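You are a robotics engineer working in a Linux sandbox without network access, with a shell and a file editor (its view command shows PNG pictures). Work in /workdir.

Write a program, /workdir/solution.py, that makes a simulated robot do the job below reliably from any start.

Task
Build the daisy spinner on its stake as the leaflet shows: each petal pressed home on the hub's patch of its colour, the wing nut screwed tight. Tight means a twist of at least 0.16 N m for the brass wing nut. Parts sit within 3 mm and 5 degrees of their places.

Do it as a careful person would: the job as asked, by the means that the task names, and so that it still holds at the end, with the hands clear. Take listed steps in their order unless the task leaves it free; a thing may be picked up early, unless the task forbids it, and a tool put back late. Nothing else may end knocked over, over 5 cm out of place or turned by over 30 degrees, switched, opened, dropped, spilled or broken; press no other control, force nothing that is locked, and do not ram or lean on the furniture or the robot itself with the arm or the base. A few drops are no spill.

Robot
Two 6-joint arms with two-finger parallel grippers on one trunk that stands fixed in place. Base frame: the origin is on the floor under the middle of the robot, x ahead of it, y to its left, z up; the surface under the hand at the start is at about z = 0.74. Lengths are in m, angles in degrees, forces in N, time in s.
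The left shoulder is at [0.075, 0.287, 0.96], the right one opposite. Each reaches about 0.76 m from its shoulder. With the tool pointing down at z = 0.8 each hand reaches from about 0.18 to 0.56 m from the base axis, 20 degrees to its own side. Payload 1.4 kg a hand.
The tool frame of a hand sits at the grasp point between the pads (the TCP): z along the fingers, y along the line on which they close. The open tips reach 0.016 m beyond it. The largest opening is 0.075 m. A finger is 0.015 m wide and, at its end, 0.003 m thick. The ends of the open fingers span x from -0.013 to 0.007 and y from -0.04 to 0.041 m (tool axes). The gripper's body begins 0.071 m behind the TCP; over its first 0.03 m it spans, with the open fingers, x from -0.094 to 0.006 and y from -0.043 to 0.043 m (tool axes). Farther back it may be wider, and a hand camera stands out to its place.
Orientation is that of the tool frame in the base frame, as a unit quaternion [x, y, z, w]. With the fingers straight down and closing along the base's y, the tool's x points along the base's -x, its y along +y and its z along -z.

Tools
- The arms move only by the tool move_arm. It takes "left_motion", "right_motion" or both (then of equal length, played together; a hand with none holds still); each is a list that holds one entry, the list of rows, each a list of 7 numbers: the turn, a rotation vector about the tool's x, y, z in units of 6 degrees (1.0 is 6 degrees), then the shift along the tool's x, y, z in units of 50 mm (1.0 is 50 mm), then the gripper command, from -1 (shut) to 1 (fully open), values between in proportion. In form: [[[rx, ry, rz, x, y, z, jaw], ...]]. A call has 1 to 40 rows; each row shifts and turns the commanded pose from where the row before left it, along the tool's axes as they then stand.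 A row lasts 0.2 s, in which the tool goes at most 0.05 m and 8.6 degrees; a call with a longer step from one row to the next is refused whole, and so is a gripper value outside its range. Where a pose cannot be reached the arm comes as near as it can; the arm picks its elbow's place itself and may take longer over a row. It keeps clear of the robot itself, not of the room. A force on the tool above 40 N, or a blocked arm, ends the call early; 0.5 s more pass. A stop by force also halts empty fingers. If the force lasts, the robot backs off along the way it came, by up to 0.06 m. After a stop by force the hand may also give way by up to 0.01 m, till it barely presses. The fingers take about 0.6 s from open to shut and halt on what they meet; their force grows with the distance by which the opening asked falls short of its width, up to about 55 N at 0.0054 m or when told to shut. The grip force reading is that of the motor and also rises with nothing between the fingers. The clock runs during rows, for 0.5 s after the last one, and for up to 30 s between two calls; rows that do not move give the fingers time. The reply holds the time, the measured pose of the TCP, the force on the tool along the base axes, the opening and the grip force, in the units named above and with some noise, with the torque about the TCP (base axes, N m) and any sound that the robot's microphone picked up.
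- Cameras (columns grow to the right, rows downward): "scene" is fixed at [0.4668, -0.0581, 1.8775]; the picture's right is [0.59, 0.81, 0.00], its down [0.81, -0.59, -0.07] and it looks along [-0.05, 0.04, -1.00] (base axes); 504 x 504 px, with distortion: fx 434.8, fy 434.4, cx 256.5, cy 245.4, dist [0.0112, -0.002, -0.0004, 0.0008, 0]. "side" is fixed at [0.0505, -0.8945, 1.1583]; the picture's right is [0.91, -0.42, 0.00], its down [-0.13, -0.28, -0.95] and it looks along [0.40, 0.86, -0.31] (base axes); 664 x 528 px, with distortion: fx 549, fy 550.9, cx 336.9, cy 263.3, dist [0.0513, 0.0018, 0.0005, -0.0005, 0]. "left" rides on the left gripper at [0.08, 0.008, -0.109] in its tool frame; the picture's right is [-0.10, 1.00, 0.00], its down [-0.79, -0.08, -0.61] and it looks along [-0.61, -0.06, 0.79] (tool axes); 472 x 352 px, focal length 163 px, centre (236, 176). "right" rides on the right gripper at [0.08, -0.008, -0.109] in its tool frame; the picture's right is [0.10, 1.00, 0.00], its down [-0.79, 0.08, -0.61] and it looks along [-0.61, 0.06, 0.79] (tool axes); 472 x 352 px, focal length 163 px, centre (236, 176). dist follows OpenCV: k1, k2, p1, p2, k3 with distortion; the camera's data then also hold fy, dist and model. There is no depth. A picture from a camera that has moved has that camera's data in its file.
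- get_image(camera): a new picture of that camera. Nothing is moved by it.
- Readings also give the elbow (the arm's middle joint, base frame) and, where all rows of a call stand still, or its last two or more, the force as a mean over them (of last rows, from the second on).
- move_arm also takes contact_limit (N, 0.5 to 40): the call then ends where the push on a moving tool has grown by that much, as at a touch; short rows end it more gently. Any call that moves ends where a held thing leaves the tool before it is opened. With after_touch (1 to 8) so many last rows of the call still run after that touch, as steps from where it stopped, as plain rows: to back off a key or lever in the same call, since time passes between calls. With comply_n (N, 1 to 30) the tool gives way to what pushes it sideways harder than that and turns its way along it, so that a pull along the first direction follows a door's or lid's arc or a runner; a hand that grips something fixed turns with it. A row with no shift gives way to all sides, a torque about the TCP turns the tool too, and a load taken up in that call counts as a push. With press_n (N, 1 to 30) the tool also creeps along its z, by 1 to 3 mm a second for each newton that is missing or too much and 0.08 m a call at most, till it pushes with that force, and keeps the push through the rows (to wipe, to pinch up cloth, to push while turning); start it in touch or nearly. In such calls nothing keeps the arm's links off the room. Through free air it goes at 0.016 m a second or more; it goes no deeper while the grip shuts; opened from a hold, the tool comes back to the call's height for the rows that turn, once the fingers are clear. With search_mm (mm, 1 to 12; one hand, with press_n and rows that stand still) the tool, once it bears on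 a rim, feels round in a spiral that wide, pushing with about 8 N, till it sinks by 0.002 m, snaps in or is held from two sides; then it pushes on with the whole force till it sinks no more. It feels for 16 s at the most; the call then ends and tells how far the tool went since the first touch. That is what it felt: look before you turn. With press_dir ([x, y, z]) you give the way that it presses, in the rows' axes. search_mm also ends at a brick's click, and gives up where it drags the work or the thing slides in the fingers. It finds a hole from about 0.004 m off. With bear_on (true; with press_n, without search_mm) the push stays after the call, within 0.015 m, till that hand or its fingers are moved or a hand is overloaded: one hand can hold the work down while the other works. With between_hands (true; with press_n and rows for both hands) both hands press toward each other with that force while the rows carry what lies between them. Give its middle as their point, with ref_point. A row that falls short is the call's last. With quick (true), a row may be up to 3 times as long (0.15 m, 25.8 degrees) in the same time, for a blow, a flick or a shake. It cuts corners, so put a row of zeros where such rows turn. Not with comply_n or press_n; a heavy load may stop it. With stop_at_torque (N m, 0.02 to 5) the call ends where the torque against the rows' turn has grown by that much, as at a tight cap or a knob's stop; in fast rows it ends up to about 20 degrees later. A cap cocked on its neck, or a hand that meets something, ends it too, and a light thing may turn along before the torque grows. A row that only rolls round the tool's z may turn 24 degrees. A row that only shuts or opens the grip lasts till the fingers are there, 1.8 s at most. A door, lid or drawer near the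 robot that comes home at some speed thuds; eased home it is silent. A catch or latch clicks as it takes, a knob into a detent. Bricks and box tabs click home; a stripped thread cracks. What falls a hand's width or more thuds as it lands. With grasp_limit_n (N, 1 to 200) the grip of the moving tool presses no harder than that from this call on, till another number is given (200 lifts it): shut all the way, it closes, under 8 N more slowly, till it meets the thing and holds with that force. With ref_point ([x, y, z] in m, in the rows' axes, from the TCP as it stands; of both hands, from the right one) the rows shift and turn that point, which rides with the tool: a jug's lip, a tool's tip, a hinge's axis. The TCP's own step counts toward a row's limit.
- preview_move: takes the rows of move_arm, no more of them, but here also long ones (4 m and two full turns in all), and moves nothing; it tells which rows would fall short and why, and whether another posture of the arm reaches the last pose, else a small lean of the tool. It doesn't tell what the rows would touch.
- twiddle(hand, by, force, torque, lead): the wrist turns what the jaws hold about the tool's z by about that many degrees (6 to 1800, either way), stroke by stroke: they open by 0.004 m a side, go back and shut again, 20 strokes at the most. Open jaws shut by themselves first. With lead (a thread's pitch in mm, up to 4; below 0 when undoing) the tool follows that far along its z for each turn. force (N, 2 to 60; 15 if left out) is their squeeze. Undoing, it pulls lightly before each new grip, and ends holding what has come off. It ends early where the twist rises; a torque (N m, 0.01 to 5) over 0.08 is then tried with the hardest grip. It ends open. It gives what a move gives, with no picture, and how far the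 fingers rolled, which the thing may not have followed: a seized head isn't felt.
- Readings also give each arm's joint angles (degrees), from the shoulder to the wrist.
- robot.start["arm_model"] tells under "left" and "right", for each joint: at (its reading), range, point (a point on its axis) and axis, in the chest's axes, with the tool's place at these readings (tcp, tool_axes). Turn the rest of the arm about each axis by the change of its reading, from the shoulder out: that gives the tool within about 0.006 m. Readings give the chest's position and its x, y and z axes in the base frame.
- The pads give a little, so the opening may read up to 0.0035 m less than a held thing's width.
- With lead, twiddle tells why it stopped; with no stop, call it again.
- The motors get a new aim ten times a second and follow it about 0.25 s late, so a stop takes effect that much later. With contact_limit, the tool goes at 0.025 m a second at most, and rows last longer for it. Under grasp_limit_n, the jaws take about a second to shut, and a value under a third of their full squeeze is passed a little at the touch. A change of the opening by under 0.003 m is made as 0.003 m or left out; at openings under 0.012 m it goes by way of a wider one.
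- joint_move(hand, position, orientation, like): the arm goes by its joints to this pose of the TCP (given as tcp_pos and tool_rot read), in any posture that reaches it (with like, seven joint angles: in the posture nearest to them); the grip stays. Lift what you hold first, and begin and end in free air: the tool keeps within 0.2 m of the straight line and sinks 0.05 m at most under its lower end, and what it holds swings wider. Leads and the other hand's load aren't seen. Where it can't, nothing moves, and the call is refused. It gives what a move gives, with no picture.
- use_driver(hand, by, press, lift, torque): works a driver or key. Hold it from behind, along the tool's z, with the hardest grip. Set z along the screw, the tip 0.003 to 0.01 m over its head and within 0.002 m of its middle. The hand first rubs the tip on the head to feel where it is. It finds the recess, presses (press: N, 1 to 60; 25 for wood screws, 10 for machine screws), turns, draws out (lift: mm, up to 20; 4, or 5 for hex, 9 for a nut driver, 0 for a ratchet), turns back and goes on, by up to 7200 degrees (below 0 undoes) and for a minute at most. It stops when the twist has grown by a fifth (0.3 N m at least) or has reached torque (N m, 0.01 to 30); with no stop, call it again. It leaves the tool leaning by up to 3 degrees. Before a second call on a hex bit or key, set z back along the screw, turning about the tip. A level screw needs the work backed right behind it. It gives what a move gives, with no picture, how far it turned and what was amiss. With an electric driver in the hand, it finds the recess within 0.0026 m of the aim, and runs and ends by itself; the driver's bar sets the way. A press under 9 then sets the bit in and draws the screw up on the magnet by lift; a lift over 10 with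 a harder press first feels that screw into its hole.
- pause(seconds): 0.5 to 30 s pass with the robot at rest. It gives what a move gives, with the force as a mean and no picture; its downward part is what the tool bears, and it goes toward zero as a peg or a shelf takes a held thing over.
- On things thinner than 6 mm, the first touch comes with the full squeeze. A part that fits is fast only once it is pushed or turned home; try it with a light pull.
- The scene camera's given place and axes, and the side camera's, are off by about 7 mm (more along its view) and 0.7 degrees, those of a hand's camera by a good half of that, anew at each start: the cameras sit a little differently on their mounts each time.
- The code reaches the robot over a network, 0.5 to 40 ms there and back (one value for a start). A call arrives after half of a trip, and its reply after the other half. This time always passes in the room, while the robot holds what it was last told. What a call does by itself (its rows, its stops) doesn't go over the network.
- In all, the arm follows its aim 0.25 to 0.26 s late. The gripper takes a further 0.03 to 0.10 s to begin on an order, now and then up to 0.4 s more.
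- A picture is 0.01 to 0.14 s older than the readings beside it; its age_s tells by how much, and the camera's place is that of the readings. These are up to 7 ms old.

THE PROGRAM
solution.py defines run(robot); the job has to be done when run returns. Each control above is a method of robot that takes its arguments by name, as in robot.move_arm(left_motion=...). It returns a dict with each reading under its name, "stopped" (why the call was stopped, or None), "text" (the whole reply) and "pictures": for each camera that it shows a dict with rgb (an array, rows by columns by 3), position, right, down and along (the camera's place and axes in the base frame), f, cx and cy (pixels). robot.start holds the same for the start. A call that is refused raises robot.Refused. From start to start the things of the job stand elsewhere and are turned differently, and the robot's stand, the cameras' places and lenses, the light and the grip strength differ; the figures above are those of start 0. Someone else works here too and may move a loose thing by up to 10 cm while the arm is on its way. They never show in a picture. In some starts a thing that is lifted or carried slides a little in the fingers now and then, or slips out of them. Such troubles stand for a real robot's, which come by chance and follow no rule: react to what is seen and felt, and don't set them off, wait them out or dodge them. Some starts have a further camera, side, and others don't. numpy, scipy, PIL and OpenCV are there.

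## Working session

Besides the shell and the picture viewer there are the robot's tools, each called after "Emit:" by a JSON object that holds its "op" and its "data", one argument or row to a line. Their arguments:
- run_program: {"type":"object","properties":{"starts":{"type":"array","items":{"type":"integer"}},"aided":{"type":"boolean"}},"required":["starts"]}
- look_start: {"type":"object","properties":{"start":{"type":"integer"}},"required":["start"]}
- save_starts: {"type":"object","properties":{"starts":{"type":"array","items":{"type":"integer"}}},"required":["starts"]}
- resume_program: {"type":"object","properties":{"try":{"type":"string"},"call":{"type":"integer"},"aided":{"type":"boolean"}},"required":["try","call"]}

Start 0 reads:
time_s: 0.0
left_tcp_pos: [0.2563, 0.0913, 1.0284]
left_tool_rot: [0.002, 1.0, -0.004, -0.001]
left_wrist_force: [-0.2, 0.3, 0.1]
left_moment: [0.01, -0.01, -0.04]
left_gripper_width: 0.0749
left_grip_force: 0.1
left_joint angles: [40.8, 10.9, 0.0, 81.5, 87.3, 89.6, 40.5]
left_elbow: [0.113, 0.2539, 1.2191]
right_tcp_pos: [0.2937, -0.1585, 0.9785]
right_tool_rot: [-0.001, 1.0, 0.004, 0.002]
right_wrist_force: [0.4, 0.2, -0.1]
right_moment: [-0.03, 0.02, -0.05]
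right_gripper_width: 0.0749
right_grip_force: 0.1
right_joint angles: [26.8, 8.2, 0.0, 96.0, 75.4, 89.6, 26.7]
right_elbow: [0.1121, -0.2742, 1.221]
chest position: [-0.0001, -0.0001, 0.96]
chest axes: [[1.0, 0.0004, 0.0], [-0.0004, 1.0, 0.0], [0.0, 0.0, 1.0]]
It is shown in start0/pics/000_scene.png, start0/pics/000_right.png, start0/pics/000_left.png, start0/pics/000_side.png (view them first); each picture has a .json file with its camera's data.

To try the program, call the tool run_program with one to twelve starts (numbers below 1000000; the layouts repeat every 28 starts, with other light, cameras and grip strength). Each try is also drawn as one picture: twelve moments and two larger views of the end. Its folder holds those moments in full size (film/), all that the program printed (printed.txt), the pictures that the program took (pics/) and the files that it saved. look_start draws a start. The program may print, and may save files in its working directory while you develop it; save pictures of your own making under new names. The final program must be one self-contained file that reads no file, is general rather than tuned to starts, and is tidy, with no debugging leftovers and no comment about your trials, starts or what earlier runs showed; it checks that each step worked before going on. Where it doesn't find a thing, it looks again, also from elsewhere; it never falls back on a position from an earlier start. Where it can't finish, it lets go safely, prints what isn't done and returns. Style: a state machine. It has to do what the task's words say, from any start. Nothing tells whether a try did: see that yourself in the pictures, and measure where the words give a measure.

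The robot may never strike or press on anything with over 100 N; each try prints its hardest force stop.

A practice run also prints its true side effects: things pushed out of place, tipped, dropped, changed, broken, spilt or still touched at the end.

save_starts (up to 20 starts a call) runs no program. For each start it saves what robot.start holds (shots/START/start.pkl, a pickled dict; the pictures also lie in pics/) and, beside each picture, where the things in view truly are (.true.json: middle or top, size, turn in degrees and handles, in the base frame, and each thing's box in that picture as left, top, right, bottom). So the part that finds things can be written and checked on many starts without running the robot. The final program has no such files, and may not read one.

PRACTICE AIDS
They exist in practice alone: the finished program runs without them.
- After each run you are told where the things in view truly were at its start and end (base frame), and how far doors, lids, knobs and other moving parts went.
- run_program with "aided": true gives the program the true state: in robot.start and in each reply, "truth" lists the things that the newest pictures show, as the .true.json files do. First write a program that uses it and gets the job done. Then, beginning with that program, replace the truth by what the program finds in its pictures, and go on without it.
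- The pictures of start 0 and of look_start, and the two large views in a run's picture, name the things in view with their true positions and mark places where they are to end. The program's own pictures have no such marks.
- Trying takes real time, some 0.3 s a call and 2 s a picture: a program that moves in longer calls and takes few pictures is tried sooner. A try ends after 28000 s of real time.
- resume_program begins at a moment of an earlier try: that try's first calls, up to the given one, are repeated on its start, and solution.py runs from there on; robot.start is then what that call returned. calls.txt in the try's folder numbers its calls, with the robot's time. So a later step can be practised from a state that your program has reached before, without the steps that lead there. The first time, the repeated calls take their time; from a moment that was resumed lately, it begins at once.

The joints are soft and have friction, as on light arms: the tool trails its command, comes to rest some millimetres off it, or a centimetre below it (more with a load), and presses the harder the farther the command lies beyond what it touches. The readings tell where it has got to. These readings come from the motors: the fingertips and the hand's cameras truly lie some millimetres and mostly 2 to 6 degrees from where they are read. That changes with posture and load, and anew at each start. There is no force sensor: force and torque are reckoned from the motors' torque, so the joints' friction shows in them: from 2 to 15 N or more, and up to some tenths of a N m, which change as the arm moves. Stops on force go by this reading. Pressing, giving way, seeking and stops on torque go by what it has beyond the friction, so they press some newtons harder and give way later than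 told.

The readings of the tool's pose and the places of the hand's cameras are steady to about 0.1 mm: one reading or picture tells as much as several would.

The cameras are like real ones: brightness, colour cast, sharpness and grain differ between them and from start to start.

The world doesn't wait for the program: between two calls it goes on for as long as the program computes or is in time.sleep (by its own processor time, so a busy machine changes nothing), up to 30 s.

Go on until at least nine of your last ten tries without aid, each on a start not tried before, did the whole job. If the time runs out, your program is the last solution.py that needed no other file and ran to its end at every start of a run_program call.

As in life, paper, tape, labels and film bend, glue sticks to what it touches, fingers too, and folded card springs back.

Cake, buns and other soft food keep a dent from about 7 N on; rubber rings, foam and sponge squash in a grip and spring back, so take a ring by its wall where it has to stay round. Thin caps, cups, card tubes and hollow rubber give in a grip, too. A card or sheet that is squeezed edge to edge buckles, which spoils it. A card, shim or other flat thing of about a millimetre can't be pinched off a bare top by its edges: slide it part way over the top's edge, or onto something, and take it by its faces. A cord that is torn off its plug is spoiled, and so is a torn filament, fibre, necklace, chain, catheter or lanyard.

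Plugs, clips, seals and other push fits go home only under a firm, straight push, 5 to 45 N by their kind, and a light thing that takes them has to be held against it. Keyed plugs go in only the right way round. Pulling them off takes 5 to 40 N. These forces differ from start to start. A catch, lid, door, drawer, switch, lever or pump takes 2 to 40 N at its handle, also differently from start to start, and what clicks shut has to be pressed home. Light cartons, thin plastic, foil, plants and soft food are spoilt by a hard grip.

```bash
cd /workdir; ls -laR . | head -50; for f in start0/pics/*.json; do echo $f; cat $f; echo; done; nproc; free -g; python3 -c "import cv2, scipy, numpy; print(cv2.__version__, scipy.__version__, numpy.__version__)"; pip list 2>/dev/null | head -80
```

```text
.:
total 16
drwxr-xr-x  4 agent agent 4096 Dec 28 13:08 .
drwxr-xr-x 22 root  root  4096 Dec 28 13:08 ..
drwxr-xr-x  2 agent agent 4096 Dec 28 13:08 pics
drwxr-xr-x  3 agent agent 4096 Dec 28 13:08 start0

./pics:
total 8
drwxr-xr-x 2 agent agent 4096 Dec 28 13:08 .
drwxr-xr-x 4 agent agent 4096 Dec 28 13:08 ..

./start0:
total 12
drwxr-xr-x 3 agent agent 4096 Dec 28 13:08 .
drwxr-xr-x 4 agent agent 4096 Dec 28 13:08 ..
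drwxr-xr-x 2 agent agent 4096 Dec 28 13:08 pics

./start0/pics:
total 1260
drwxr-xr-x 2 agent agent   4096 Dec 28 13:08 .
drwxr-xr-x 3 agent agent   4096 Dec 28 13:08 ..
-rw-r--r-- 1 agent agent    198 Jan  1  1970 000_left.json
-rw-r--r-- 1 agent agent 218353 Jan  1  1970 000_left.png
-rw-r--r-- 1 agent agent    195 Jan  1  1970 000_right.json
-rw-r--r-- 1 agent agent 207622 Jan  1  1970 000_right.png
-rw-r--r-- 1 agent agent    275 Jan  1  1970 000_scene.json
-rw-r--r-- 1 agent agent 377215 Jan  1  1970 000_scene.png
-rw-r--r-- 1 agent agent    277 Jan  1  1970 000_side.json
-rw-r--r-- 1 agent agent 451780 Jan  1  1970 000_side.png
start0/pics/000_left.json
{"position": [0.176, 0.101, 1.1378], "right": [0.1011, 0.9949, -0.0071], "down": [0.7877, -0.0757, 0.6115], "along": [0.6078, -0.0674, -0.7912], "f": 163.2, "cx": 236.0, "cy": 176.0, "age_s": 0.039}
start0/pics/000_right.json
{"position": [0.2132, -0.1674, 1.087], "right": [-0.0996, 0.995, 0.009], "down": [0.7844, 0.073, 0.6159], "along": [0.6122, 0.0684, -0.7877], "f": 163.2, "cx": 236.0, "cy": 176.0, "age_s": 0.021}
start0/pics/000_scene.json
{"position": [0.4668, -0.0581, 1.8775], "right": [0.5891, 0.8081, 0.0], "down": [0.8063, -0.5878, -0.0661], "along": [-0.0534, 0.0389, -0.9978], "f": 434.8, "cx": 256.5, "cy": 245.4, "fy": 434.4, "dist": [0.0112, -0.002, -0.0004, 0.0008, 0], "model": "radial", "age_s": 0.11}
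start0/pics/000_side.json
{"position": [0.0505, -0.8945, 1.1583], "right": [0.9054, -0.4246, 0.0], "down": [-0.1316, -0.2806, -0.9508], "along": [0.4037, 0.8608, -0.3099], "f": 549.0, "cx": 336.9, "cy": 263.3, "fy": 550.9, "dist": [0.0513, 0.0018, 0.0005, -0.0005, 0], "model": "radial", "age_s": 0.097}
2
               total        used        free      shared  buff/cache   available
Mem:               3           0           3           0           0           3
Swap:              0           0           0
4.12.0 1.16.1 2.3.5
```

View /workdir/start0/pics/000_scene.png

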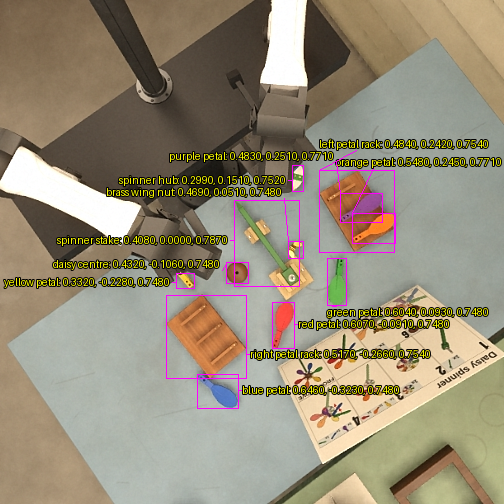

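View /workdir/start0/pics/000_right.png

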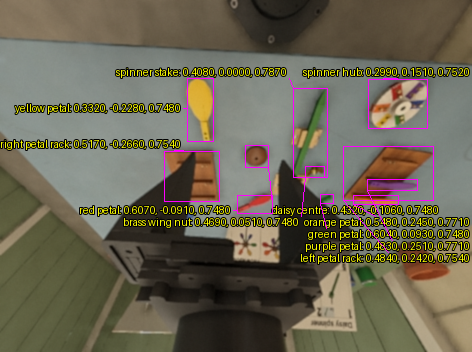

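View /workdir/start0/pics/000_left.png

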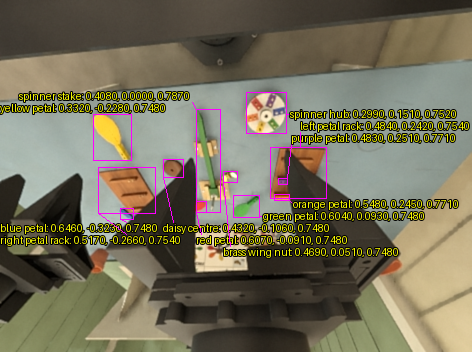

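View /workdir/start0/pics/000_side.png

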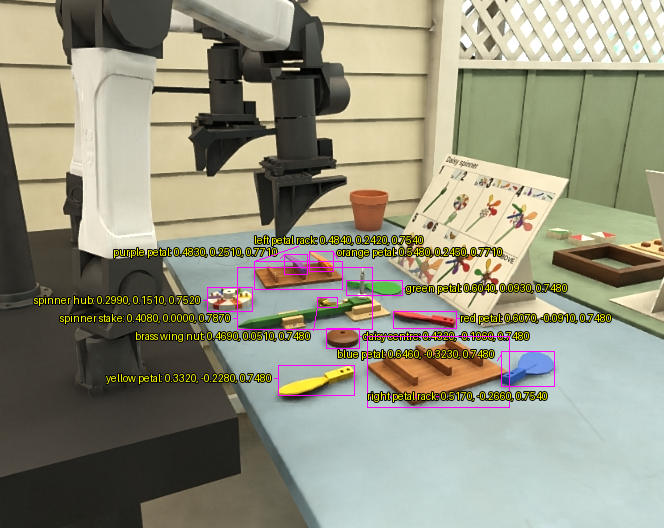

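Emit:
{"op": "save_starts", "data": {
  "starts": [0,1,2,3,4,5,6,7,8,9,10,11,12,13,14,15,16,17,18,19]
}}

```text
shots/0: start.pkl, pics/000_scene.true.json, pics/000_right.true.json, pics/000_left.true.json, pics/000_side.true.json
shots/1: start.pkl, pics/000_scene.true.json, pics/000_right.true.json, pics/000_left.true.json, pics/000_side.true.json
shots/2: start.pkl, pics/000_scene.true.json, pics/000_right.true.json, pics/000_left.true.json, pics/000_side.true.json
shots/3: start.pkl, pics/000_scene.true.json, pics/000_right.true.json, pics/000_left.true.json, pics/000_side.true.json
shots/4: start.pkl, pics/000_scene.true.json, pics/000_right.true.json, pics/000_left.true.json, pics/000_side.true.json
shots/5: start.pkl, pics/000_scene.true.json, pics/000_right.true.json, pics/000_left.true.json, pics/000_side.true.json
shots/6: start.pkl, pics/000_scene.true.json, pics/000_right.true.json, pics/000_left.true.json, pics/000_side.true.json
shots/7: start.pkl, pics/000_scene.true.json, pics/000_right.true.json, pics/000_left.true.json, pics/000_side.true.json
shots/8: start.pkl, pics/000_scene.true.json, pics/000_right.true.json, pics/000_left.true.json, pics/000_side.true.json
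shots/9: start.pkl, pics/000_scene.true.json, pics/000_right.true.json, pics/000_left.true.json, pics/000_side.true.json
shots/10: start.pkl, pics/000_scene.true.json, pics/000_right.true.json, pics/000_left.true.json, pics/000_side.true.json
shots/11: start.pkl, pics/000_scene.true.json, pics/000_right.true.json, pics/000_left.true.json, pics/000_side.true.json
shots/12: start.pkl, pics/000_scene.true.json, pics/000_right.true.json, pics/000_left.true.json, pics/000_side.true.json
shots/13: start.pkl, pics/000_scene.true.json, pics/000_right.true.json, pics/000_left.true.json, pics/000_side.true.json
shots/14: start.pkl, pics/000_scene.true.json, pics/000_right.true.json, pics/000_left.true.json, pics/000_side.true.json
shots/15: start.pkl, pics/000_scene.true.json, pics/000_right.true.json, pics/000_left.true.json, pics/000_side.true.json
shots/16: start.pkl, pics/000_scene.true.json, pics/000_right.true.json, pics/000_left.true.json, pics/000_side.true.json
shots/17: start.pkl, pics/000_scene.true.json, pics/000_right.true.json, pics/000_left.true.json, pics/000_side.true.json
shots/18: start.pkl, pics/000_scene.true.json, pics/000_right.true.json, pics/000_left.true.json, pics/000_side.true.json
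shots/19: start.pkl, pics/000_scene.true.json, pics/000_right.true.json, pics/000_left.true.json, pics/000_side.true.json
```

```bash
cd /workdir; ls -R shots | head -40; cat shots/0/pics/*scene.true.json
```

```text
shots:
0
1
10
11
12
13
14
15
16
17
18
19
2
3
4
5
6
7
8
9

shots/0:
pics
start.pkl

shots/0/pics:
000_left.json
000_left.png
000_left.true.json
000_right.json
000_right.png
000_right.true.json
000_scene.json
000_scene.png
000_scene.true.json
000_side.json
000_side.png
000_side.true.json

{"time_s": 0.0, "things": [{"name": "spinner hub", "centre": [0.299, 0.151, 0.752], "size": [0.088, 0.088, 0.024], "yaw": -141.0, "tilt": 0, "foot_top_z": [0.74, 0.764], "box": [292, 165, 303, 191]}, {"name": "daisy centre", "centre": [0.432, -0.106, 0.748], "size": [0.056, 0.056, 0.016], "yaw": 140.0, "tilt": 0, "foot_top_z": [0.74, 0.756], "box": [226, 262, 248, 283]}, {"name": "red petal", "centre": [0.607, -0.091, 0.748], "size": [0.122, 0.043, 0.025], "yaw": 127.0, "tilt": 13, "foot_top_z": [0.73, 0.766], "box": [272, 302, 294, 348]}, {"name": "orange petal", "centre": [0.548, 0.245, 0.771], "size": [0.075, 0.11, 0.025], "yaw": 25.0, "tilt": 0, "foot_top_z": [0.758, 0.783], "box": [352, 213, 395, 243]}, {"name": "yellow petal", "centre": [0.332, -0.228, 0.748], "size": [0.075, 0.11, 0.025], "yaw": 65.0, "tilt": 13, "foot_top_z": [0.723, 0.773], "box": [176, 273, 194, 288]}, {"name": "green petal", "centre": [0.604, 0.093, 0.748], "size": [0.122, 0.043, 0.025], "yaw": 137.0, "tilt": 13, "foot_top_z": [0.73, 0.766], "box": [327, 258, 346, 305]}, {"name": "blue petal", "centre": [0.646, -0.323, 0.748], "size": [0.075, 0.11, 0.025], "yaw": 137.0, "tilt": 13, "foot_top_z": [0.722, 0.774], "box": [197, 374, 238, 408]}, {"name": "purple petal", "centre": [0.483, 0.251, 0.771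], "size": [0.075, 0.11, 0.025], "yaw": 145.0, "tilt": 0, "foot_top_z": [0.758, 0.783], "box": [340, 193, 382, 222]}, {"name": "brass wing nut", "centre": [0.469, 0.051, 0.748], "size": [0.046, 0.017, 0.025], "yaw": 112.0, "tilt": 90, "foot_top_z": [0.74, 0.757], "box": [288, 241, 303, 258]}, {"name": "spinner stake", "centre": [0.408, 0.0, 0.787], "size": [0.03, 0.265, 0.083], "yaw": -90.0, "tilt": 0, "foot_top_z": [0.746, 0.829], "box": [234, 200, 299, 286]}, {"name": "right petal rack", "centre": [0.517, -0.266, 0.754], "size": [0.12, 0.18, 0.029], "yaw": -87.0, "tilt": 0, "foot_top_z": [0.74, 0.769], "box": [166, 295, 246, 378]}, {"name": "left petal rack", "centre": [0.484, 0.242, 0.754], "size": [0.12, 0.18, 0.029], "yaw": 85.0, "tilt": 0, "foot_top_z": [0.74, 0.769], "box": [319, 170, 394, 252]}]}
```

Emit:
{"op": "save_starts", "data": {
  "starts": [20,21,22,23,24,25,26,27,28,29,30,31,32,33,34,35,36,37,38,39]
}}

```text
shots/20: start.pkl, pics/000_scene.true.json, pics/000_right.true.json, pics/000_left.true.json, pics/000_side.true.json
shots/21: start.pkl, pics/000_scene.true.json, pics/000_right.true.json, pics/000_left.true.json, pics/000_side.true.json
shots/22: start.pkl, pics/000_scene.true.json, pics/000_right.true.json, pics/000_left.true.json, pics/000_side.true.json
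shots/23: start.pkl, pics/000_scene.true.json, pics/000_right.true.json, pics/000_left.true.json, pics/000_side.true.json
shots/24: start.pkl, pics/000_scene.true.json, pics/000_right.true.json, pics/000_left.true.json, pics/000_side.true.json
shots/25: start.pkl, pics/000_scene.true.json, pics/000_right.true.json, pics/000_left.true.json, pics/000_side.true.json
shots/26: start.pkl, pics/000_scene.true.json, pics/000_right.true.json, pics/000_left.true.json, pics/000_side.true.json
shots/27: start.pkl, pics/000_scene.true.json, pics/000_right.true.json, pics/000_left.true.json, pics/000_side.true.json
shots/28: start.pkl, pics/000_scene.true.json, pics/000_right.true.json, pics/000_left.true.json, pics/000_side.true.json
shots/29: start.pkl, pics/000_scene.true.json, pics/000_right.true.json, pics/000_left.true.json, pics/000_side.true.json
shots/30: start.pkl, pics/000_scene.true.json, pics/000_right.true.json, pics/000_left.true.json, pics/000_side.true.json
shots/31: start.pkl, pics/000_scene.true.json, pics/000_right.true.json, pics/000_left.true.json, pics/000_side.true.json
shots/32: start.pkl, pics/000_scene.true.json, pics/000_right.true.json, pics/000_left.true.json, pics/000_side.true.json
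shots/33: start.pkl, pics/000_scene.true.json, pics/000_right.true.json, pics/000_left.true.json, pics/000_side.true.json
shots/34: start.pkl, pics/000_scene.true.json, pics/000_right.true.json, pics/000_left.true.json, pics/000_side.true.json
shots/35: start.pkl, pics/000_scene.true.json, pics/000_right.true.json, pics/000_left.true.json, pics/000_side.true.json
shots/36: start.pkl, pics/000_scene.true.json, pics/000_right.true.json, pics/000_left.true.json, pics/000_side.true.json
shots/37: start.pkl, pics/000_scene.true.json, pics/000_right.true.json, pics/000_left.true.json, pics/000_side.true.json
shots/38: start.pkl, pics/000_scene.true.json, pics/000_right.true.json, pics/000_left.true.json, pics/000_side.true.json
shots/39: start.pkl, pics/000_scene.true.json, pics/000_right.true.json, pics/000_left.true.json, pics/000_side.true.json
```

```bash
cd /workdir; mkdir -p view; python3 -c "
import pickle, numpy as np
s=pickle.load(open('shots/0/start.pkl','rb'))
for k,v in s.items():
    if k=='pictures':
        for c,p in v.items(): print(c,{a:(b.shape if a=='rgb' else b) for a,b in p.items()})
    else: print(k,':',v)
"
python3 -c "
from PIL import Image
W=Image.new('RGB',(504*4,504*3))
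for i in range(12):
    im=Image.open(f'shots/{i}/pics/000_scene.png'); print(im.size)
    W.paste(im.resize((504,504)),((i%4)*504,(i//4)*504))
W.save('view/a.png')
im=Image.open('shots/0/pics/000_side.png').crop((380,130,600,340)).resize((1320,1260),Image.BICUBIC).save('view/b.png')
im=Image.open('shots/0/pics/000_scene.png').rotate(-155,Image.BICUBIC,center=(380,380)).crop((250,290,504,470)).resize((1524,1080),Image.BICUBIC).save('view/c.png')
"
```

```text
stopped : None
text : time_s: 0.0
left_tcp_pos: [0.2563, 0.0913, 1.0284]
left_tool_rot: [0.002, 1.0, -0.004, -0.001]
left_wrist_force: [-0.2, 0.3, 0.1]
left_moment: [0.01, -0.01, -0.04]
left_gripper_width: 0.0749
left_grip_force: 0.1
left_joint angles: [40.8, 10.9, 0.0, 81.5, 87.3, 89.6, 40.5]
left_elbow: [0.113, 0.2539, 1.2191]
right_tcp_pos: [0.2937, -0.1585, 0.9785]
right_tool_rot: [-0.001, 1.0, 0.004, 0.002]
right_wrist_force: [0.4, 0.2, -0.1]
right_moment: [-0.03, 0.02, -0.05]
right_gripper_width: 0.0749
right_grip_force: 0.1
right_joint angles: [26.8, 8.2, 0.0, 96.0, 75.4, 89.6, 26.7]
right_elbow: [0.1121, -0.2742, 1.221]
chest position: [-0.0001, -0.0001, 0.96]
chest axes: [[1.0, 0.0004, 0.0], [-0.0004, 1.0, 0.0], [0.0, 0.0, 1.0]]
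time_s : 0.0
left_tcp_pos : [0.2563, 0.0913, 1.0284]
left_tool_rot : [0.002, 1.0, -0.004, -0.001]
left_wrist_force : [-0.2, 0.3, 0.1]
left_moment : [0.01, -0.01, -0.04]
left_gripper_width : 0.0749
left_grip_force : 0.1
left_joint angles : [40.8, 10.9, 0.0, 81.5, 87.3, 89.6, 40.5]
left_elbow : [0.113, 0.2539, 1.2191]
right_tcp_pos : [0.2937, -0.1585, 0.9785]
right_tool_rot : [-0.001, 1.0, 0.004, 0.002]
right_wrist_force : [0.4, 0.2, -0.1]
right_moment : [-0.03, 0.02, -0.05]
right_gripper_width : 0.0749
right_grip_force : 0.1
right_joint angles : [26.8, 8.2, 0.0, 96.0, 75.4, 89.6, 26.7]
right_elbow : [0.1121, -0.2742, 1.221]
chest position : [-0.0001, -0.0001, 0.96]
chest axes : [[1.0, 0.0004, 0.0], [-0.0004, 1.0, 0.0], [0.0, 0.0, 1.0]]
scene {'position': array([ 0.4668, -0.0581,  1.8775]), 'right': array([0.5891, 0.8081, 0.    ]), 'down': array([ 0.8063, -0.5878, -0.0661]), 'along': array([-0.0534,  0.0389, -0.9978]), 'f': 434.8, 'cx': 256.5, 'cy': 245.4, 'fy': 434.4, 'dist': array([ 0.0112, -0.002 , -0.0004,  0.0008,  0.    ]), 'model': 'radial', 'age_s': 0.11, 'rgb': (504, 504, 3)}
right {'position': array([ 0.2132, -0.1674,  1.087 ]), 'right': array([-0.0996,  0.995 ,  0.009 ]), 'down': array([0.7844, 0.073 , 0.6159]), 'along': array([ 0.6122,  0.0684, -0.7877]), 'f': 163.2, 'cx': 236.0, 'cy': 176.0, 'age_s': 0.021, 'rgb': (352, 472, 3)}
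left {'position': array([0.176 , 0.101 , 1.1378]), 'right': array([ 0.1011,  0.9949, -0.0071]), 'down': array([ 0.7877, -0.0757,  0.6115]), 'along': array([ 0.6078, -0.0674, -0.7912]), 'f': 163.2, 'cx': 236.0, 'cy': 176.0, 'age_s': 0.039, 'rgb': (352, 472, 3)}
side {'position': array([ 0.0505, -0.8945,  1.1583]), 'right': array([ 0.9054, -0.4246,  0.    ]), 'down': array([-0.1316, -0.2806, -0.9508]), 'along': array([ 0.4037,  0.8608, -0.3099]), 'f': 549.0, 'cx': 336.9, 'cy': 263.3, 'fy': 550.9, 'dist': array([ 0.0513,  0.0018,  0.0005, -0.0005,  0.    ]), 'model': 'radial', 'age_s': 0.097, 'rgb': (528, 664, 3)}
arm_model : {'left': {'at': [40.77, 10.94, 0.0, 81.52, 87.32, 89.58, 40.52], 'range': [[-148.0, 173.0], [-88.0, 118.0], [0.0, 0.0], [2.0, 175.0], [-88.0, 88.0], [2.0, 178.0], [-118.0, 118.0]], 'point': [[0.06, 0.3, -0.0409], [0.0751, 0.2869, 0.0], [0.0751, 0.2869, 0.0], [0.1131, 0.2542, 0.2592], [0.3004, 0.0927, 0.3087], [0.3305, 0.0667, 0.2348], [0.3005, 0.0922, 0.1994]], 'axis': [[0.0, 0.0, -1.0], [0.6531, 0.7573, 0.0], [0.0, 0.0, 0.0], [0.6531, 0.7573, 0.0], [0.6531, 0.7573, 0.0], [0.7573, -0.6531, 0.0039], [0.0018, 0.0081, 1.0]], 'slides': [False, False, False, False, False, False, False], 'tcp': [0.2563, 0.0914, 0.0684], 'tool_axes': [[-1.0, 0.0045, 0.0017], [0.0045, 1.0, -0.0081], [-0.0018, -0.0081, -1.0]]}, 'right': {'at': [26.8, 8.24, 0.0, 96.0, 75.36, 89.65, 26.72], 'range': [[-148.0, 173.0], [-88.0, 118.0], [0.0, 0.0], [2.0, 175.0], [-88.0, 88.0], [2.0, 178.0], [-118.0, 118.0]], 'point': [[0.06, -0.3, -0.0409], [0.0778, -0.291, 0.0], [0.0778, -0.291, 0.0], [0.1116, -0.2739, 0.2613], [0.3368, -0.1602, 0.2592], [0.3725, -0.1422, 0.1854], [0.3374, -0.1597, 0.1499]], 'axis': [[0.0, 0.0, 1.0], [-0.4508, 0.8926, 0.0], [0.0, 0.0, 0.0], [-0.4508, 0.8926, 0.0], [-0.4508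, 0.8926, 0.0], [-0.8926, -0.4508, -0.007], [0.0035, 0.0086, -1.0]], 'slides': [False, False, False, False, False, False, False], 'tcp': [0.2938, -0.1586, 0.0187], 'tool_axes': [[-1.0, -0.0014, -0.0035], [-0.0014, 1.0, 0.0086], [0.0035, 0.0086, -1.0]]}}
(504, 504)
(504, 504)
(504, 504)
(504, 504)
(504, 504)
(504, 504)
(504, 504)
(504, 504)
(504, 504)
(504, 504)
(504, 504)
(504, 504)
```

View /workdir/view/a.png

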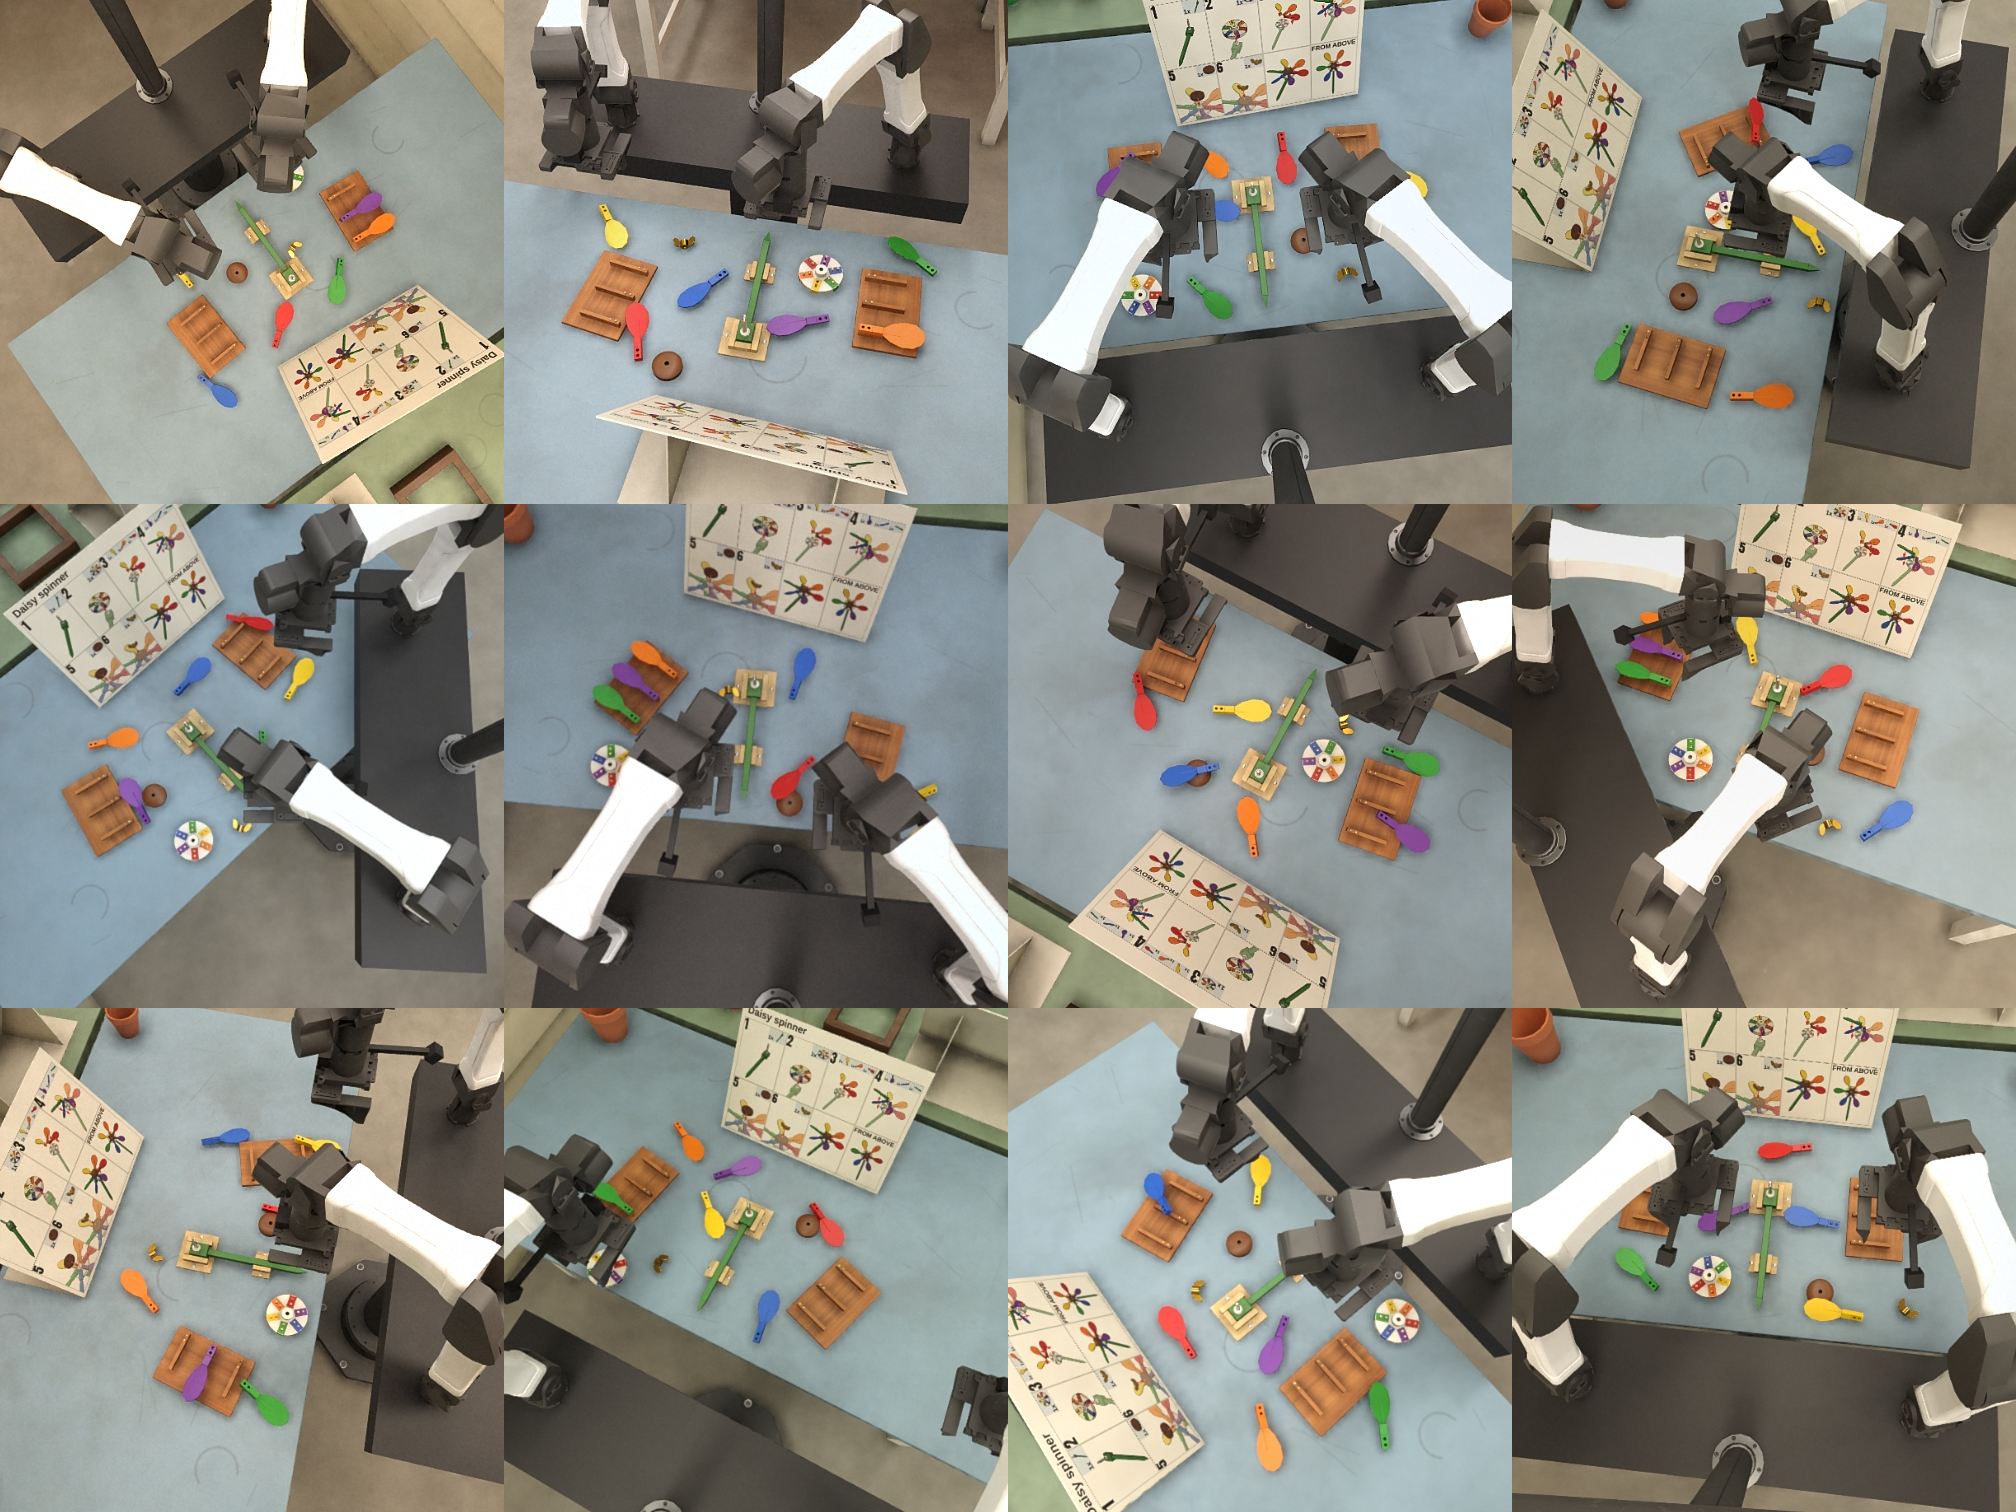

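View /workdir/view/b.png

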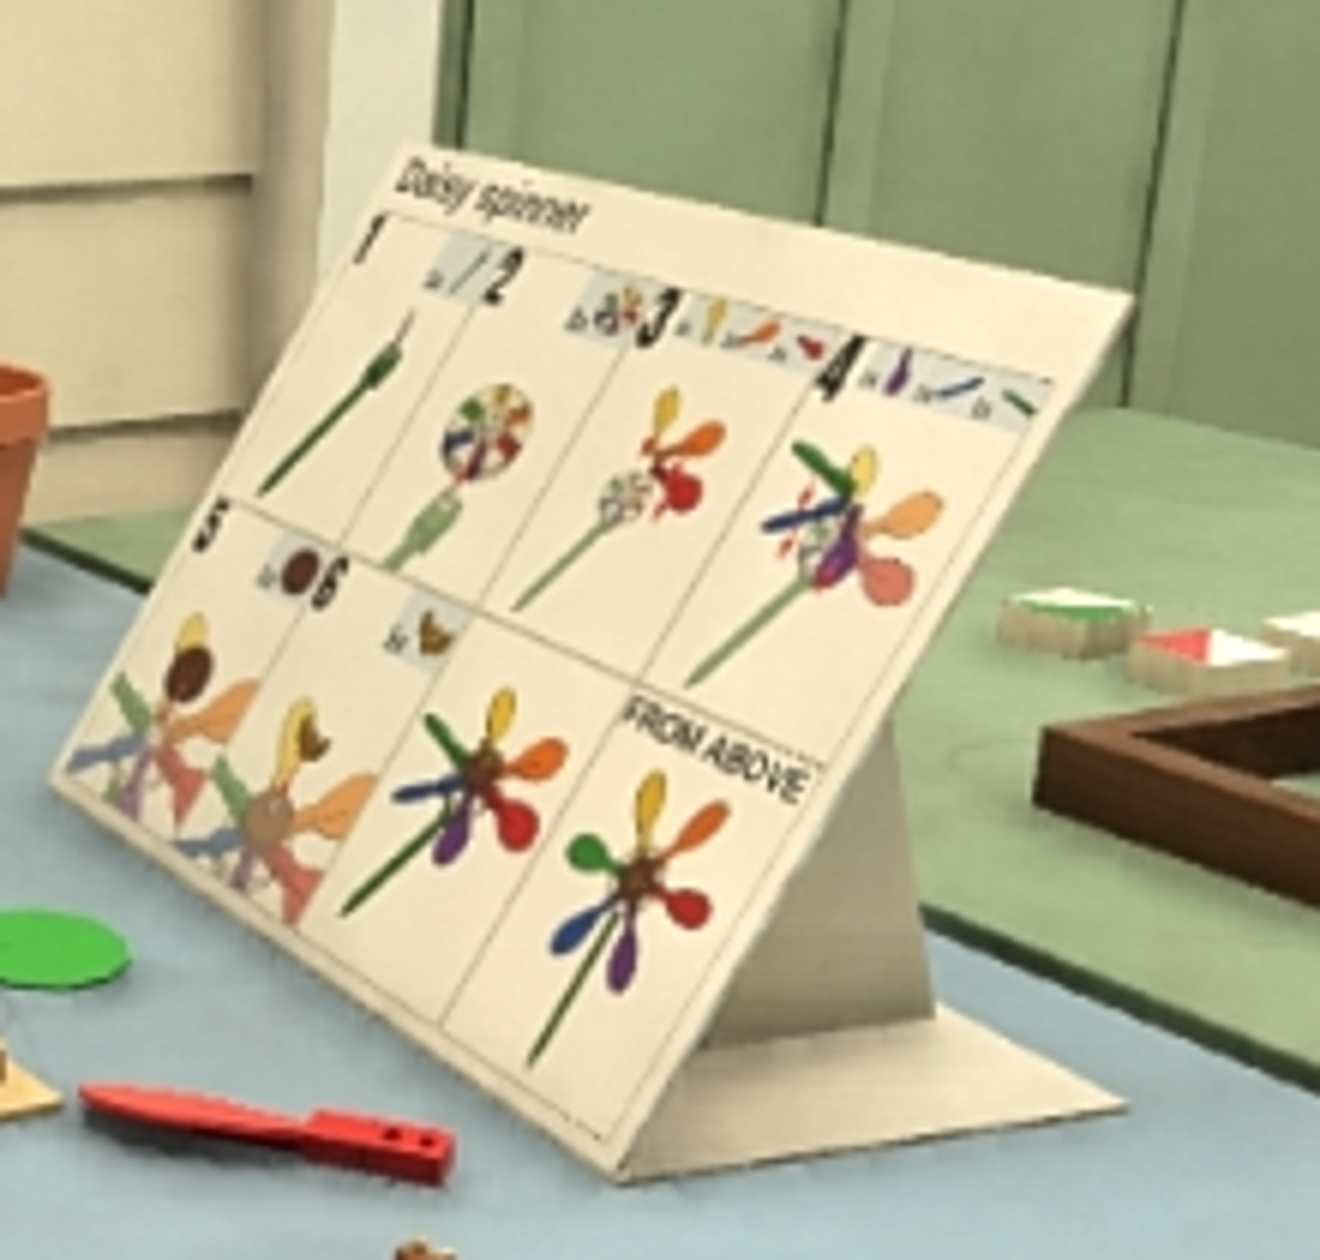

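Emit:
{"op": "look_start", "data": {
  "start": 1
}}

```text
time_s: 0.0
left_tcp_pos: [0.3169, 0.1008, 0.9797]
left_tool_rot: [0.003, 1.0, -0.005, 0.001]
left_wrist_force: [0.4, -0.1, 0.1]
left_moment: [-0.03, 0.0, 0.03]
left_gripper_width: 0.0749
left_grip_force: 0.0
left_joint angles: [33.3, 19.4, 0.0, 81.9, 78.3, 89.6, 33.0]
left_elbow: [0.15, 0.241, 1.209]
right_tcp_pos: [0.3158, -0.2352, 1.0108]
right_tool_rot: [0.0, 1.0, 0.004, 0.0]
right_wrist_force: [-0.2, 0.4, -0.3]
right_moment: [0.0, 0.03, 0.06]
right_gripper_width: 0.0749
right_grip_force: 0.1
right_joint angles: [12.0, 7.8, 0.0, 89.3, 82.9, 89.6, 12.0]
right_elbow: [0.1139, -0.288, 1.222]
chest position: [0.0001, 0.0, 0.9598]
chest axes: [[1.0, 0.0, 0.0], [0.0, 1.0, 0.0], [0.0, 0.0, 1.0]]
pictures: runs/003_start1/pics/000_scene.png, runs/003_start1/pics/000_right.png, runs/003_start1/pics/000_left.png, runs/003_start1/pics/000_side.png
```

```bash
cd /workdir; python3 -c "
import json,glob,os
for i in range(30):
    T={}
    for f in glob.glob(f'shots/{i}/pics/*.true.json'):
        for t in json.load(open(f))['things']: T[t['name']]=t
    print('--',i,[os.path.basename(f)[4:-10] for f in glob.glob(f'shots/{i}/pics/*.true.json')], len(T))
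    for n in sorted(T):
        t=T[n]; print('  ',n.ljust(18),t['centre'],t['yaw'],t['tilt'], t['foot_top_z'], t['size'] if i<3 else '', {k:v for k,v in t.items() if k not in ('name','centre','size','yaw','tilt','foot_top_z','box')} or '')
" > view/truth.txt; head -120 view/truth.txt
```

```text
-- 0 ['side', 'scene', 'right', 'left'] 12
   blue petal         [0.646, -0.323, 0.748] 137.0 13 [0.722, 0.774] [0.075, 0.11, 0.025] 
   brass wing nut     [0.469, 0.051, 0.748] 112.0 90 [0.74, 0.757] [0.046, 0.017, 0.025] 
   daisy centre       [0.432, -0.106, 0.748] 140.0 0 [0.74, 0.756] [0.056, 0.056, 0.016] 
   green petal        [0.604, 0.093, 0.748] 137.0 13 [0.73, 0.766] [0.122, 0.043, 0.025] 
   left petal rack    [0.484, 0.242, 0.754] 85.0 0 [0.74, 0.769] [0.12, 0.18, 0.029] 
   orange petal       [0.548, 0.245, 0.771] 25.0 0 [0.758, 0.783] [0.075, 0.11, 0.025] 
   purple petal       [0.483, 0.251, 0.771] 145.0 0 [0.758, 0.783] [0.075, 0.11, 0.025] 
   red petal          [0.607, -0.091, 0.748] 127.0 13 [0.73, 0.766] [0.122, 0.043, 0.025] 
   right petal rack   [0.517, -0.266, 0.754] -87.0 0 [0.74, 0.769] [0.12, 0.18, 0.029] 
   spinner hub        [0.299, 0.151, 0.752] -141.0 0 [0.74, 0.764] [0.088, 0.088, 0.024] 
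   spinner stake      [0.408, 0.0, 0.787] -90.0 0 [0.746, 0.829] [0.03, 0.265, 0.083] 
   yellow petal       [0.332, -0.228, 0.748] 65.0 13 [0.723, 0.773] [0.075, 0.11, 0.025] 
-- 1 ['side', 'scene', 'right', 'left'] 13
   blue petal         [0.381, -0.054, 0.748] 83.0 13 [0.722, 0.774] [0.075, 0.11, 0.025] 
   brass wing nut     [0.28, -0.118, 0.748] -73.0 90 [0.74, 0.757] [0.046, 0.017, 0.025] 
   daisy centre       [0.557, -0.079, 0.748] 40.0 0 [0.74, 0.756] [0.056, 0.056, 0.016] 
   daisy spinner leaflet [0.724, 0.12, 0.873] -93.0 0 [0.74, 1.005] [0.42, 0.193, 0.265] 
   green petal        [0.224, 0.346, 0.748] 52.0 13 [0.73, 0.766] [0.122, 0.043, 0.025] 
   left petal rack    [0.365, 0.309, 0.754] 90.0 0 [0.74, 0.769] [0.12, 0.18, 0.029] 
   orange petal       [0.428, 0.317, 0.771] 30.0 0 [0.758, 0.783] [0.075, 0.11, 0.025] 
   purple petal       [0.427, 0.143, 0.748] -10.0 22 [0.715, 0.782] [0.075, 0.11, 0.025] 
   red petal          [0.498, -0.153, 0.749] -162.0 7 [0.733, 0.766] [0.122, 0.043, 0.025] 
   right petal rack   [0.427, -0.229, 0.754] -99.0 0 [0.74, 0.769] [0.12, 0.18, 0.029] 
   spinner hub        [0.305, 0.17, 0.752] -129.0 0 [0.74, 0.764] [0.088, 0.088, 0.024] 
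   spinner stake      [0.358, 0.05, 0.787] -90.0 0 [0.746, 0.829] [0.03, 0.265, 0.083] 
   yellow petal       [0.267, -0.277, 0.748] -82.0 13 [0.723, 0.773] [0.075, 0.11, 0.025] 
-- 2 ['side', 'scene', 'right', 'left'] 12
   blue petal         [0.45, 0.093, 0.749] 20.0 19 [0.718, 0.78] [0.075, 0.11, 0.025] 
   brass wing nut     [0.277, -0.18, 0.748] -81.0 90 [0.74, 0.757] [0.046, 0.017, 0.025] 
   daisy centre       [0.36, -0.097, 0.748] 41.0 0 [0.74, 0.756] [0.056, 0.056, 0.016] 
   green petal        [0.26, 0.118, 0.748] 41.0 13 [0.73, 0.766] [0.122, 0.043, 0.025] 
   left petal rack    [0.531, 0.252, 0.754] 90.0 0 [0.74, 0.769] [0.12, 0.18, 0.029] 
   orange petal       [0.573, 0.092, 0.748] 158.0 13 [0.722, 0.774] [0.075, 0.11, 0.025] 
   purple petal       [0.552, 0.295, 0.76] -167.0 17 [0.735, 0.786] [0.075, 0.11, 0.025] 
   red petal          [0.551, -0.08, 0.748] -178.0 13 [0.73, 0.766] [0.122, 0.043, 0.025] 
   right petal rack   [0.521, -0.236, 0.754] -92.0 0 [0.74, 0.769] [0.12, 0.18, 0.029] 
   spinner hub        [0.283, 0.261, 0.752] -97.0 0 [0.74, 0.764] [0.088, 0.088, 0.024] 
   spinner stake      [0.358, 0.0, 0.787] -90.0 0 [0.746, 0.829] [0.03, 0.265, 0.083] 
   yellow petal       [0.475, -0.341, 0.748] 99.0 13 [0.723, 0.773] [0.075, 0.11, 0.025] 
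-- 3 ['side', 'scene', 'right', 'left'] 12
   blue petal         [0.257, -0.156, 0.748] -34.0 13 [0.722, 0.774]  
   brass wing nut     [0.215, 0.171, 0.748] 179.0 90 [0.74, 0.757]  
   daisy centre       [0.484, 0.207, 0.748] 176.0 0 [0.74, 0.756]  
   green petal        [0.589, 0.344, 0.748] -103.0 13 [0.73, 0.766]  
   left petal rack    [0.472, 0.346, 0.754] 85.0 0 [0.74, 0.769]  
   orange petal       [0.29, 0.371, 0.748] 132.0 13 [0.722, 0.774]  
   purple petal       [0.361, 0.21, 0.748] 89.0 13 [0.723, 0.773]  
   red petal          [0.422, -0.207, 0.768] -80.0 23 [0.739, 0.798]  
   right petal rack   [0.478, -0.159, 0.754] -55.0 0 [0.74, 0.769]  
   spinner hub        [0.441, 0.007, 0.752] -6.0 0 [0.74, 0.764]  
   spinner stake      [0.357, 0.1, 0.787] -90.0 0 [0.746, 0.829]  
   yellow petal       [0.262, 0.017, 0.748] -173.0 13 [0.723, 0.773]  
-- 4 ['side', 'scene', 'right', 'left'] 11
   blue petal         [0.552, -0.192, 0.748] -8.0 13 [0.722, 0.774]  
   brass wing nut     [0.414, 0.167, 0.748] -14.0 90 [0.74, 0.757]  
   daisy centre       [0.621, 0.105, 0.748] 5.0 0 [0.74, 0.756]  
   green petal        [0.369, -0.001, 0.748] -84.0 13 [0.73, 0.766]  
   orange petal       [0.729, -0.022, 0.748] 137.0 13 [0.722, 0.774]  
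   purple petal       [0.665, 0.119, 0.748] 3.0 13 [0.723, 0.773]  
   red petal          [0.416, -0.342, 0.758] 171.0 53 [0.729, 0.786]  
   right petal rack   [0.403, -0.269, 0.754] -129.0 0 [0.74, 0.769]  
   spinner hub        [0.521, 0.204, 0.752] 99.0 0 [0.74, 0.764]  
   spinner stake      [0.465, 0.03, 0.787] -135.0 0 [0.746, 0.829]  
   yellow petal       [0.291, -0.197, 0.748] 121.0 13 [0.723, 0.773]  
-- 5 ['side', 'scene', 'right', 'left'] 12
   blue petal         [0.615, 0.002, 0.748] 106.0 13 [0.722, 0.774]  
   brass wing nut     [0.558, 0.155, 0.748] -81.0 90 [0.74, 0.757]  
   daisy centre       [0.332, 0.004, 0.748] 20.0 0 [0.74, 0.756]  
   green petal        [0.505, 0.387, 0.771] -123.0 0 [0.758, 0.783]  
   left petal rack    [0.552, 0.346, 0.754] 57.0 0 [0.74, 0.769]  
   orange petal       [0.61, 0.319, 0.771] -3.0 0 [0.758, 0.783]  
   purple petal       [0.556, 0.354, 0.771] 117.0 0 [0.758, 0.783]  
   red petal          [0.386, 0.001, 0.75] 140.0 5 [0.733, 0.766]  
   right petal rack   [0.442, -0.155, 0.754] -101.0 0 [0.74, 0.769]  
   spinner hub        [0.376, 0.385, 0.752] -170.0 0 [0.74, 0.764]  
   spinner stake      [0.457, 0.1, 0.787] -90.0 0 [0.746, 0.829]  
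   yellow petal       [0.363, -0.247, 0.749] -10.0 47 [0.697, 0.8]  
-- 6 ['side', 'scene', 'right', 'left'] 12
   blue petal         [0.539, -0.176, 0.763] 72.0 2 [0.749, 0.777]  
   brass wing nut     [0.299, 0.058, 0.748] -136.0 90 [0.74, 0.757]  
   daisy centre       [0.534, -0.163, 0.748] 122.0 0 [0.74, 0.756]  
   green petal        [0.3, 0.211, 0.748] -83.0 13 [0.73, 0.766]  
   left petal rack    [0.419, 0.199, 0.754] 99.0 0 [0.74, 0.769]  
   orange petal       [0.577, -0.014, 0.748] 158.0 13 [0.722, 0.774]  
   purple petal       [0.438, 0.258, 0.756] 143.0 11 [0.733, 0.779]  
   red petal          [0.459, -0.336, 0.752] 40.0 25 [0.722, 0.782]  
   right petal rack   [0.335, -0.332, 0.754] -83.0 0 [0.74, 0.769]  
   spinner hub        [0.388, 0.053, 0.752] 1.0 0 [0.74, 0.764]  
   spinner stake      [0.358, -0.05, 0.787] -90.0 0 [0.746, 0.829]  
   yellow petal       [0.373, -0.146, 0.748] -4.0 13 [0.723, 0.773]  
-- 7 ['side', 'scene', 'right', 'left'] 13
   blue petal         [0.552, -0.216, 0.748] 129.0 13 [0.722, 0.774]  
   brass wing nut     [0.446, -0.176, 0.748] -5.0 90 [0.74, 0.757]  
   daisy centre       [0.483, -0.022, 0.748] -46.0 0 [0.74, 0.756]  
   daisy spinner leaflet [0.691, 0.294, 0.873] -46.0 0 [0.74, 1.005]  
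   green petal        [0.241, 0.273, 0.771] -46.0 0 [0.758, 0.783]  
   left petal rack    [0.292, 0.31, 0.754] 134.0 0 [0.74, 0.769]  
   orange petal       [0.331, 0.36, 0.771] 74.0 0 [0.758, 0.783]  
   purple petal       [0.285, 0.315, 0.771] -166.0 0 [0.758, 0.783]  
   red petal          [0.583, 0.104, 0.749] 2.0 17 [0.726, 0.772]  
   right petal rack   [0.622, -0.057, 0.754] -45.0 0 [0.74, 0.769]  
   spinner hub        [0.257, 0.066, 0.752] -114.0 0 [0.74, 0.764]  
   spinner stake      [0.394, 0.041, 0.787] -45.0 0 [0.746, 0.829]  
   yellow petal       [0.477, 0.264, 0.748] -45.0 13 [0.723, 0.773]  
-- 8 ['side', 'scene', 'right', 'left'] 12
   blue petal         [0.581, -0.201, 0.75] -27.0 38 [0.702, 0.797]  
   brass wing nut     [0.668, 0.125, 0.748] -47.0 90 [0.74, 0.757]  
   daisy centre       [0.427, 0.002, 0.748] 167.0 0 [0.74, 0.756]  
   green petal        [0.361, 0.387, 0.751] -28.0 23 [0.723, 0.778]  
   left petal rack    [0.496, 0.35, 0.754] 76.0 0 [0.74, 0.769]  
   orange petal       [0.674, 0.215, 0.748] -96.0 13 [0.722, 0.774]  
   purple petal       [0.497, 0.358, 0.771] 136.0 0 [0.758, 0.783]  
   red petal          [0.394, -0.033, 0.748] 176.0 13 [0.73, 0.766]  
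   right petal rack   [0.444, -0.164, 0.754] -74.0 0 [0.74, 0.769]  
   spinner hub        [0.35, 0.201, 0.752] -98.0 0 [0.74, 0.764]  
   spinner stake      [0.458, 0.1, 0.787] -90.0 0 [0.746, 0.829]  
   yellow petal       [0.354, -0.222, 0.754] 57.0 16 [0.73, 0.778]  
-- 9 ['side', 'scene', 'right', 'left'] 12
   blue petal         [0.383, 0.013, 0.748] 128.0 13 [0.722, 0.774]  
```

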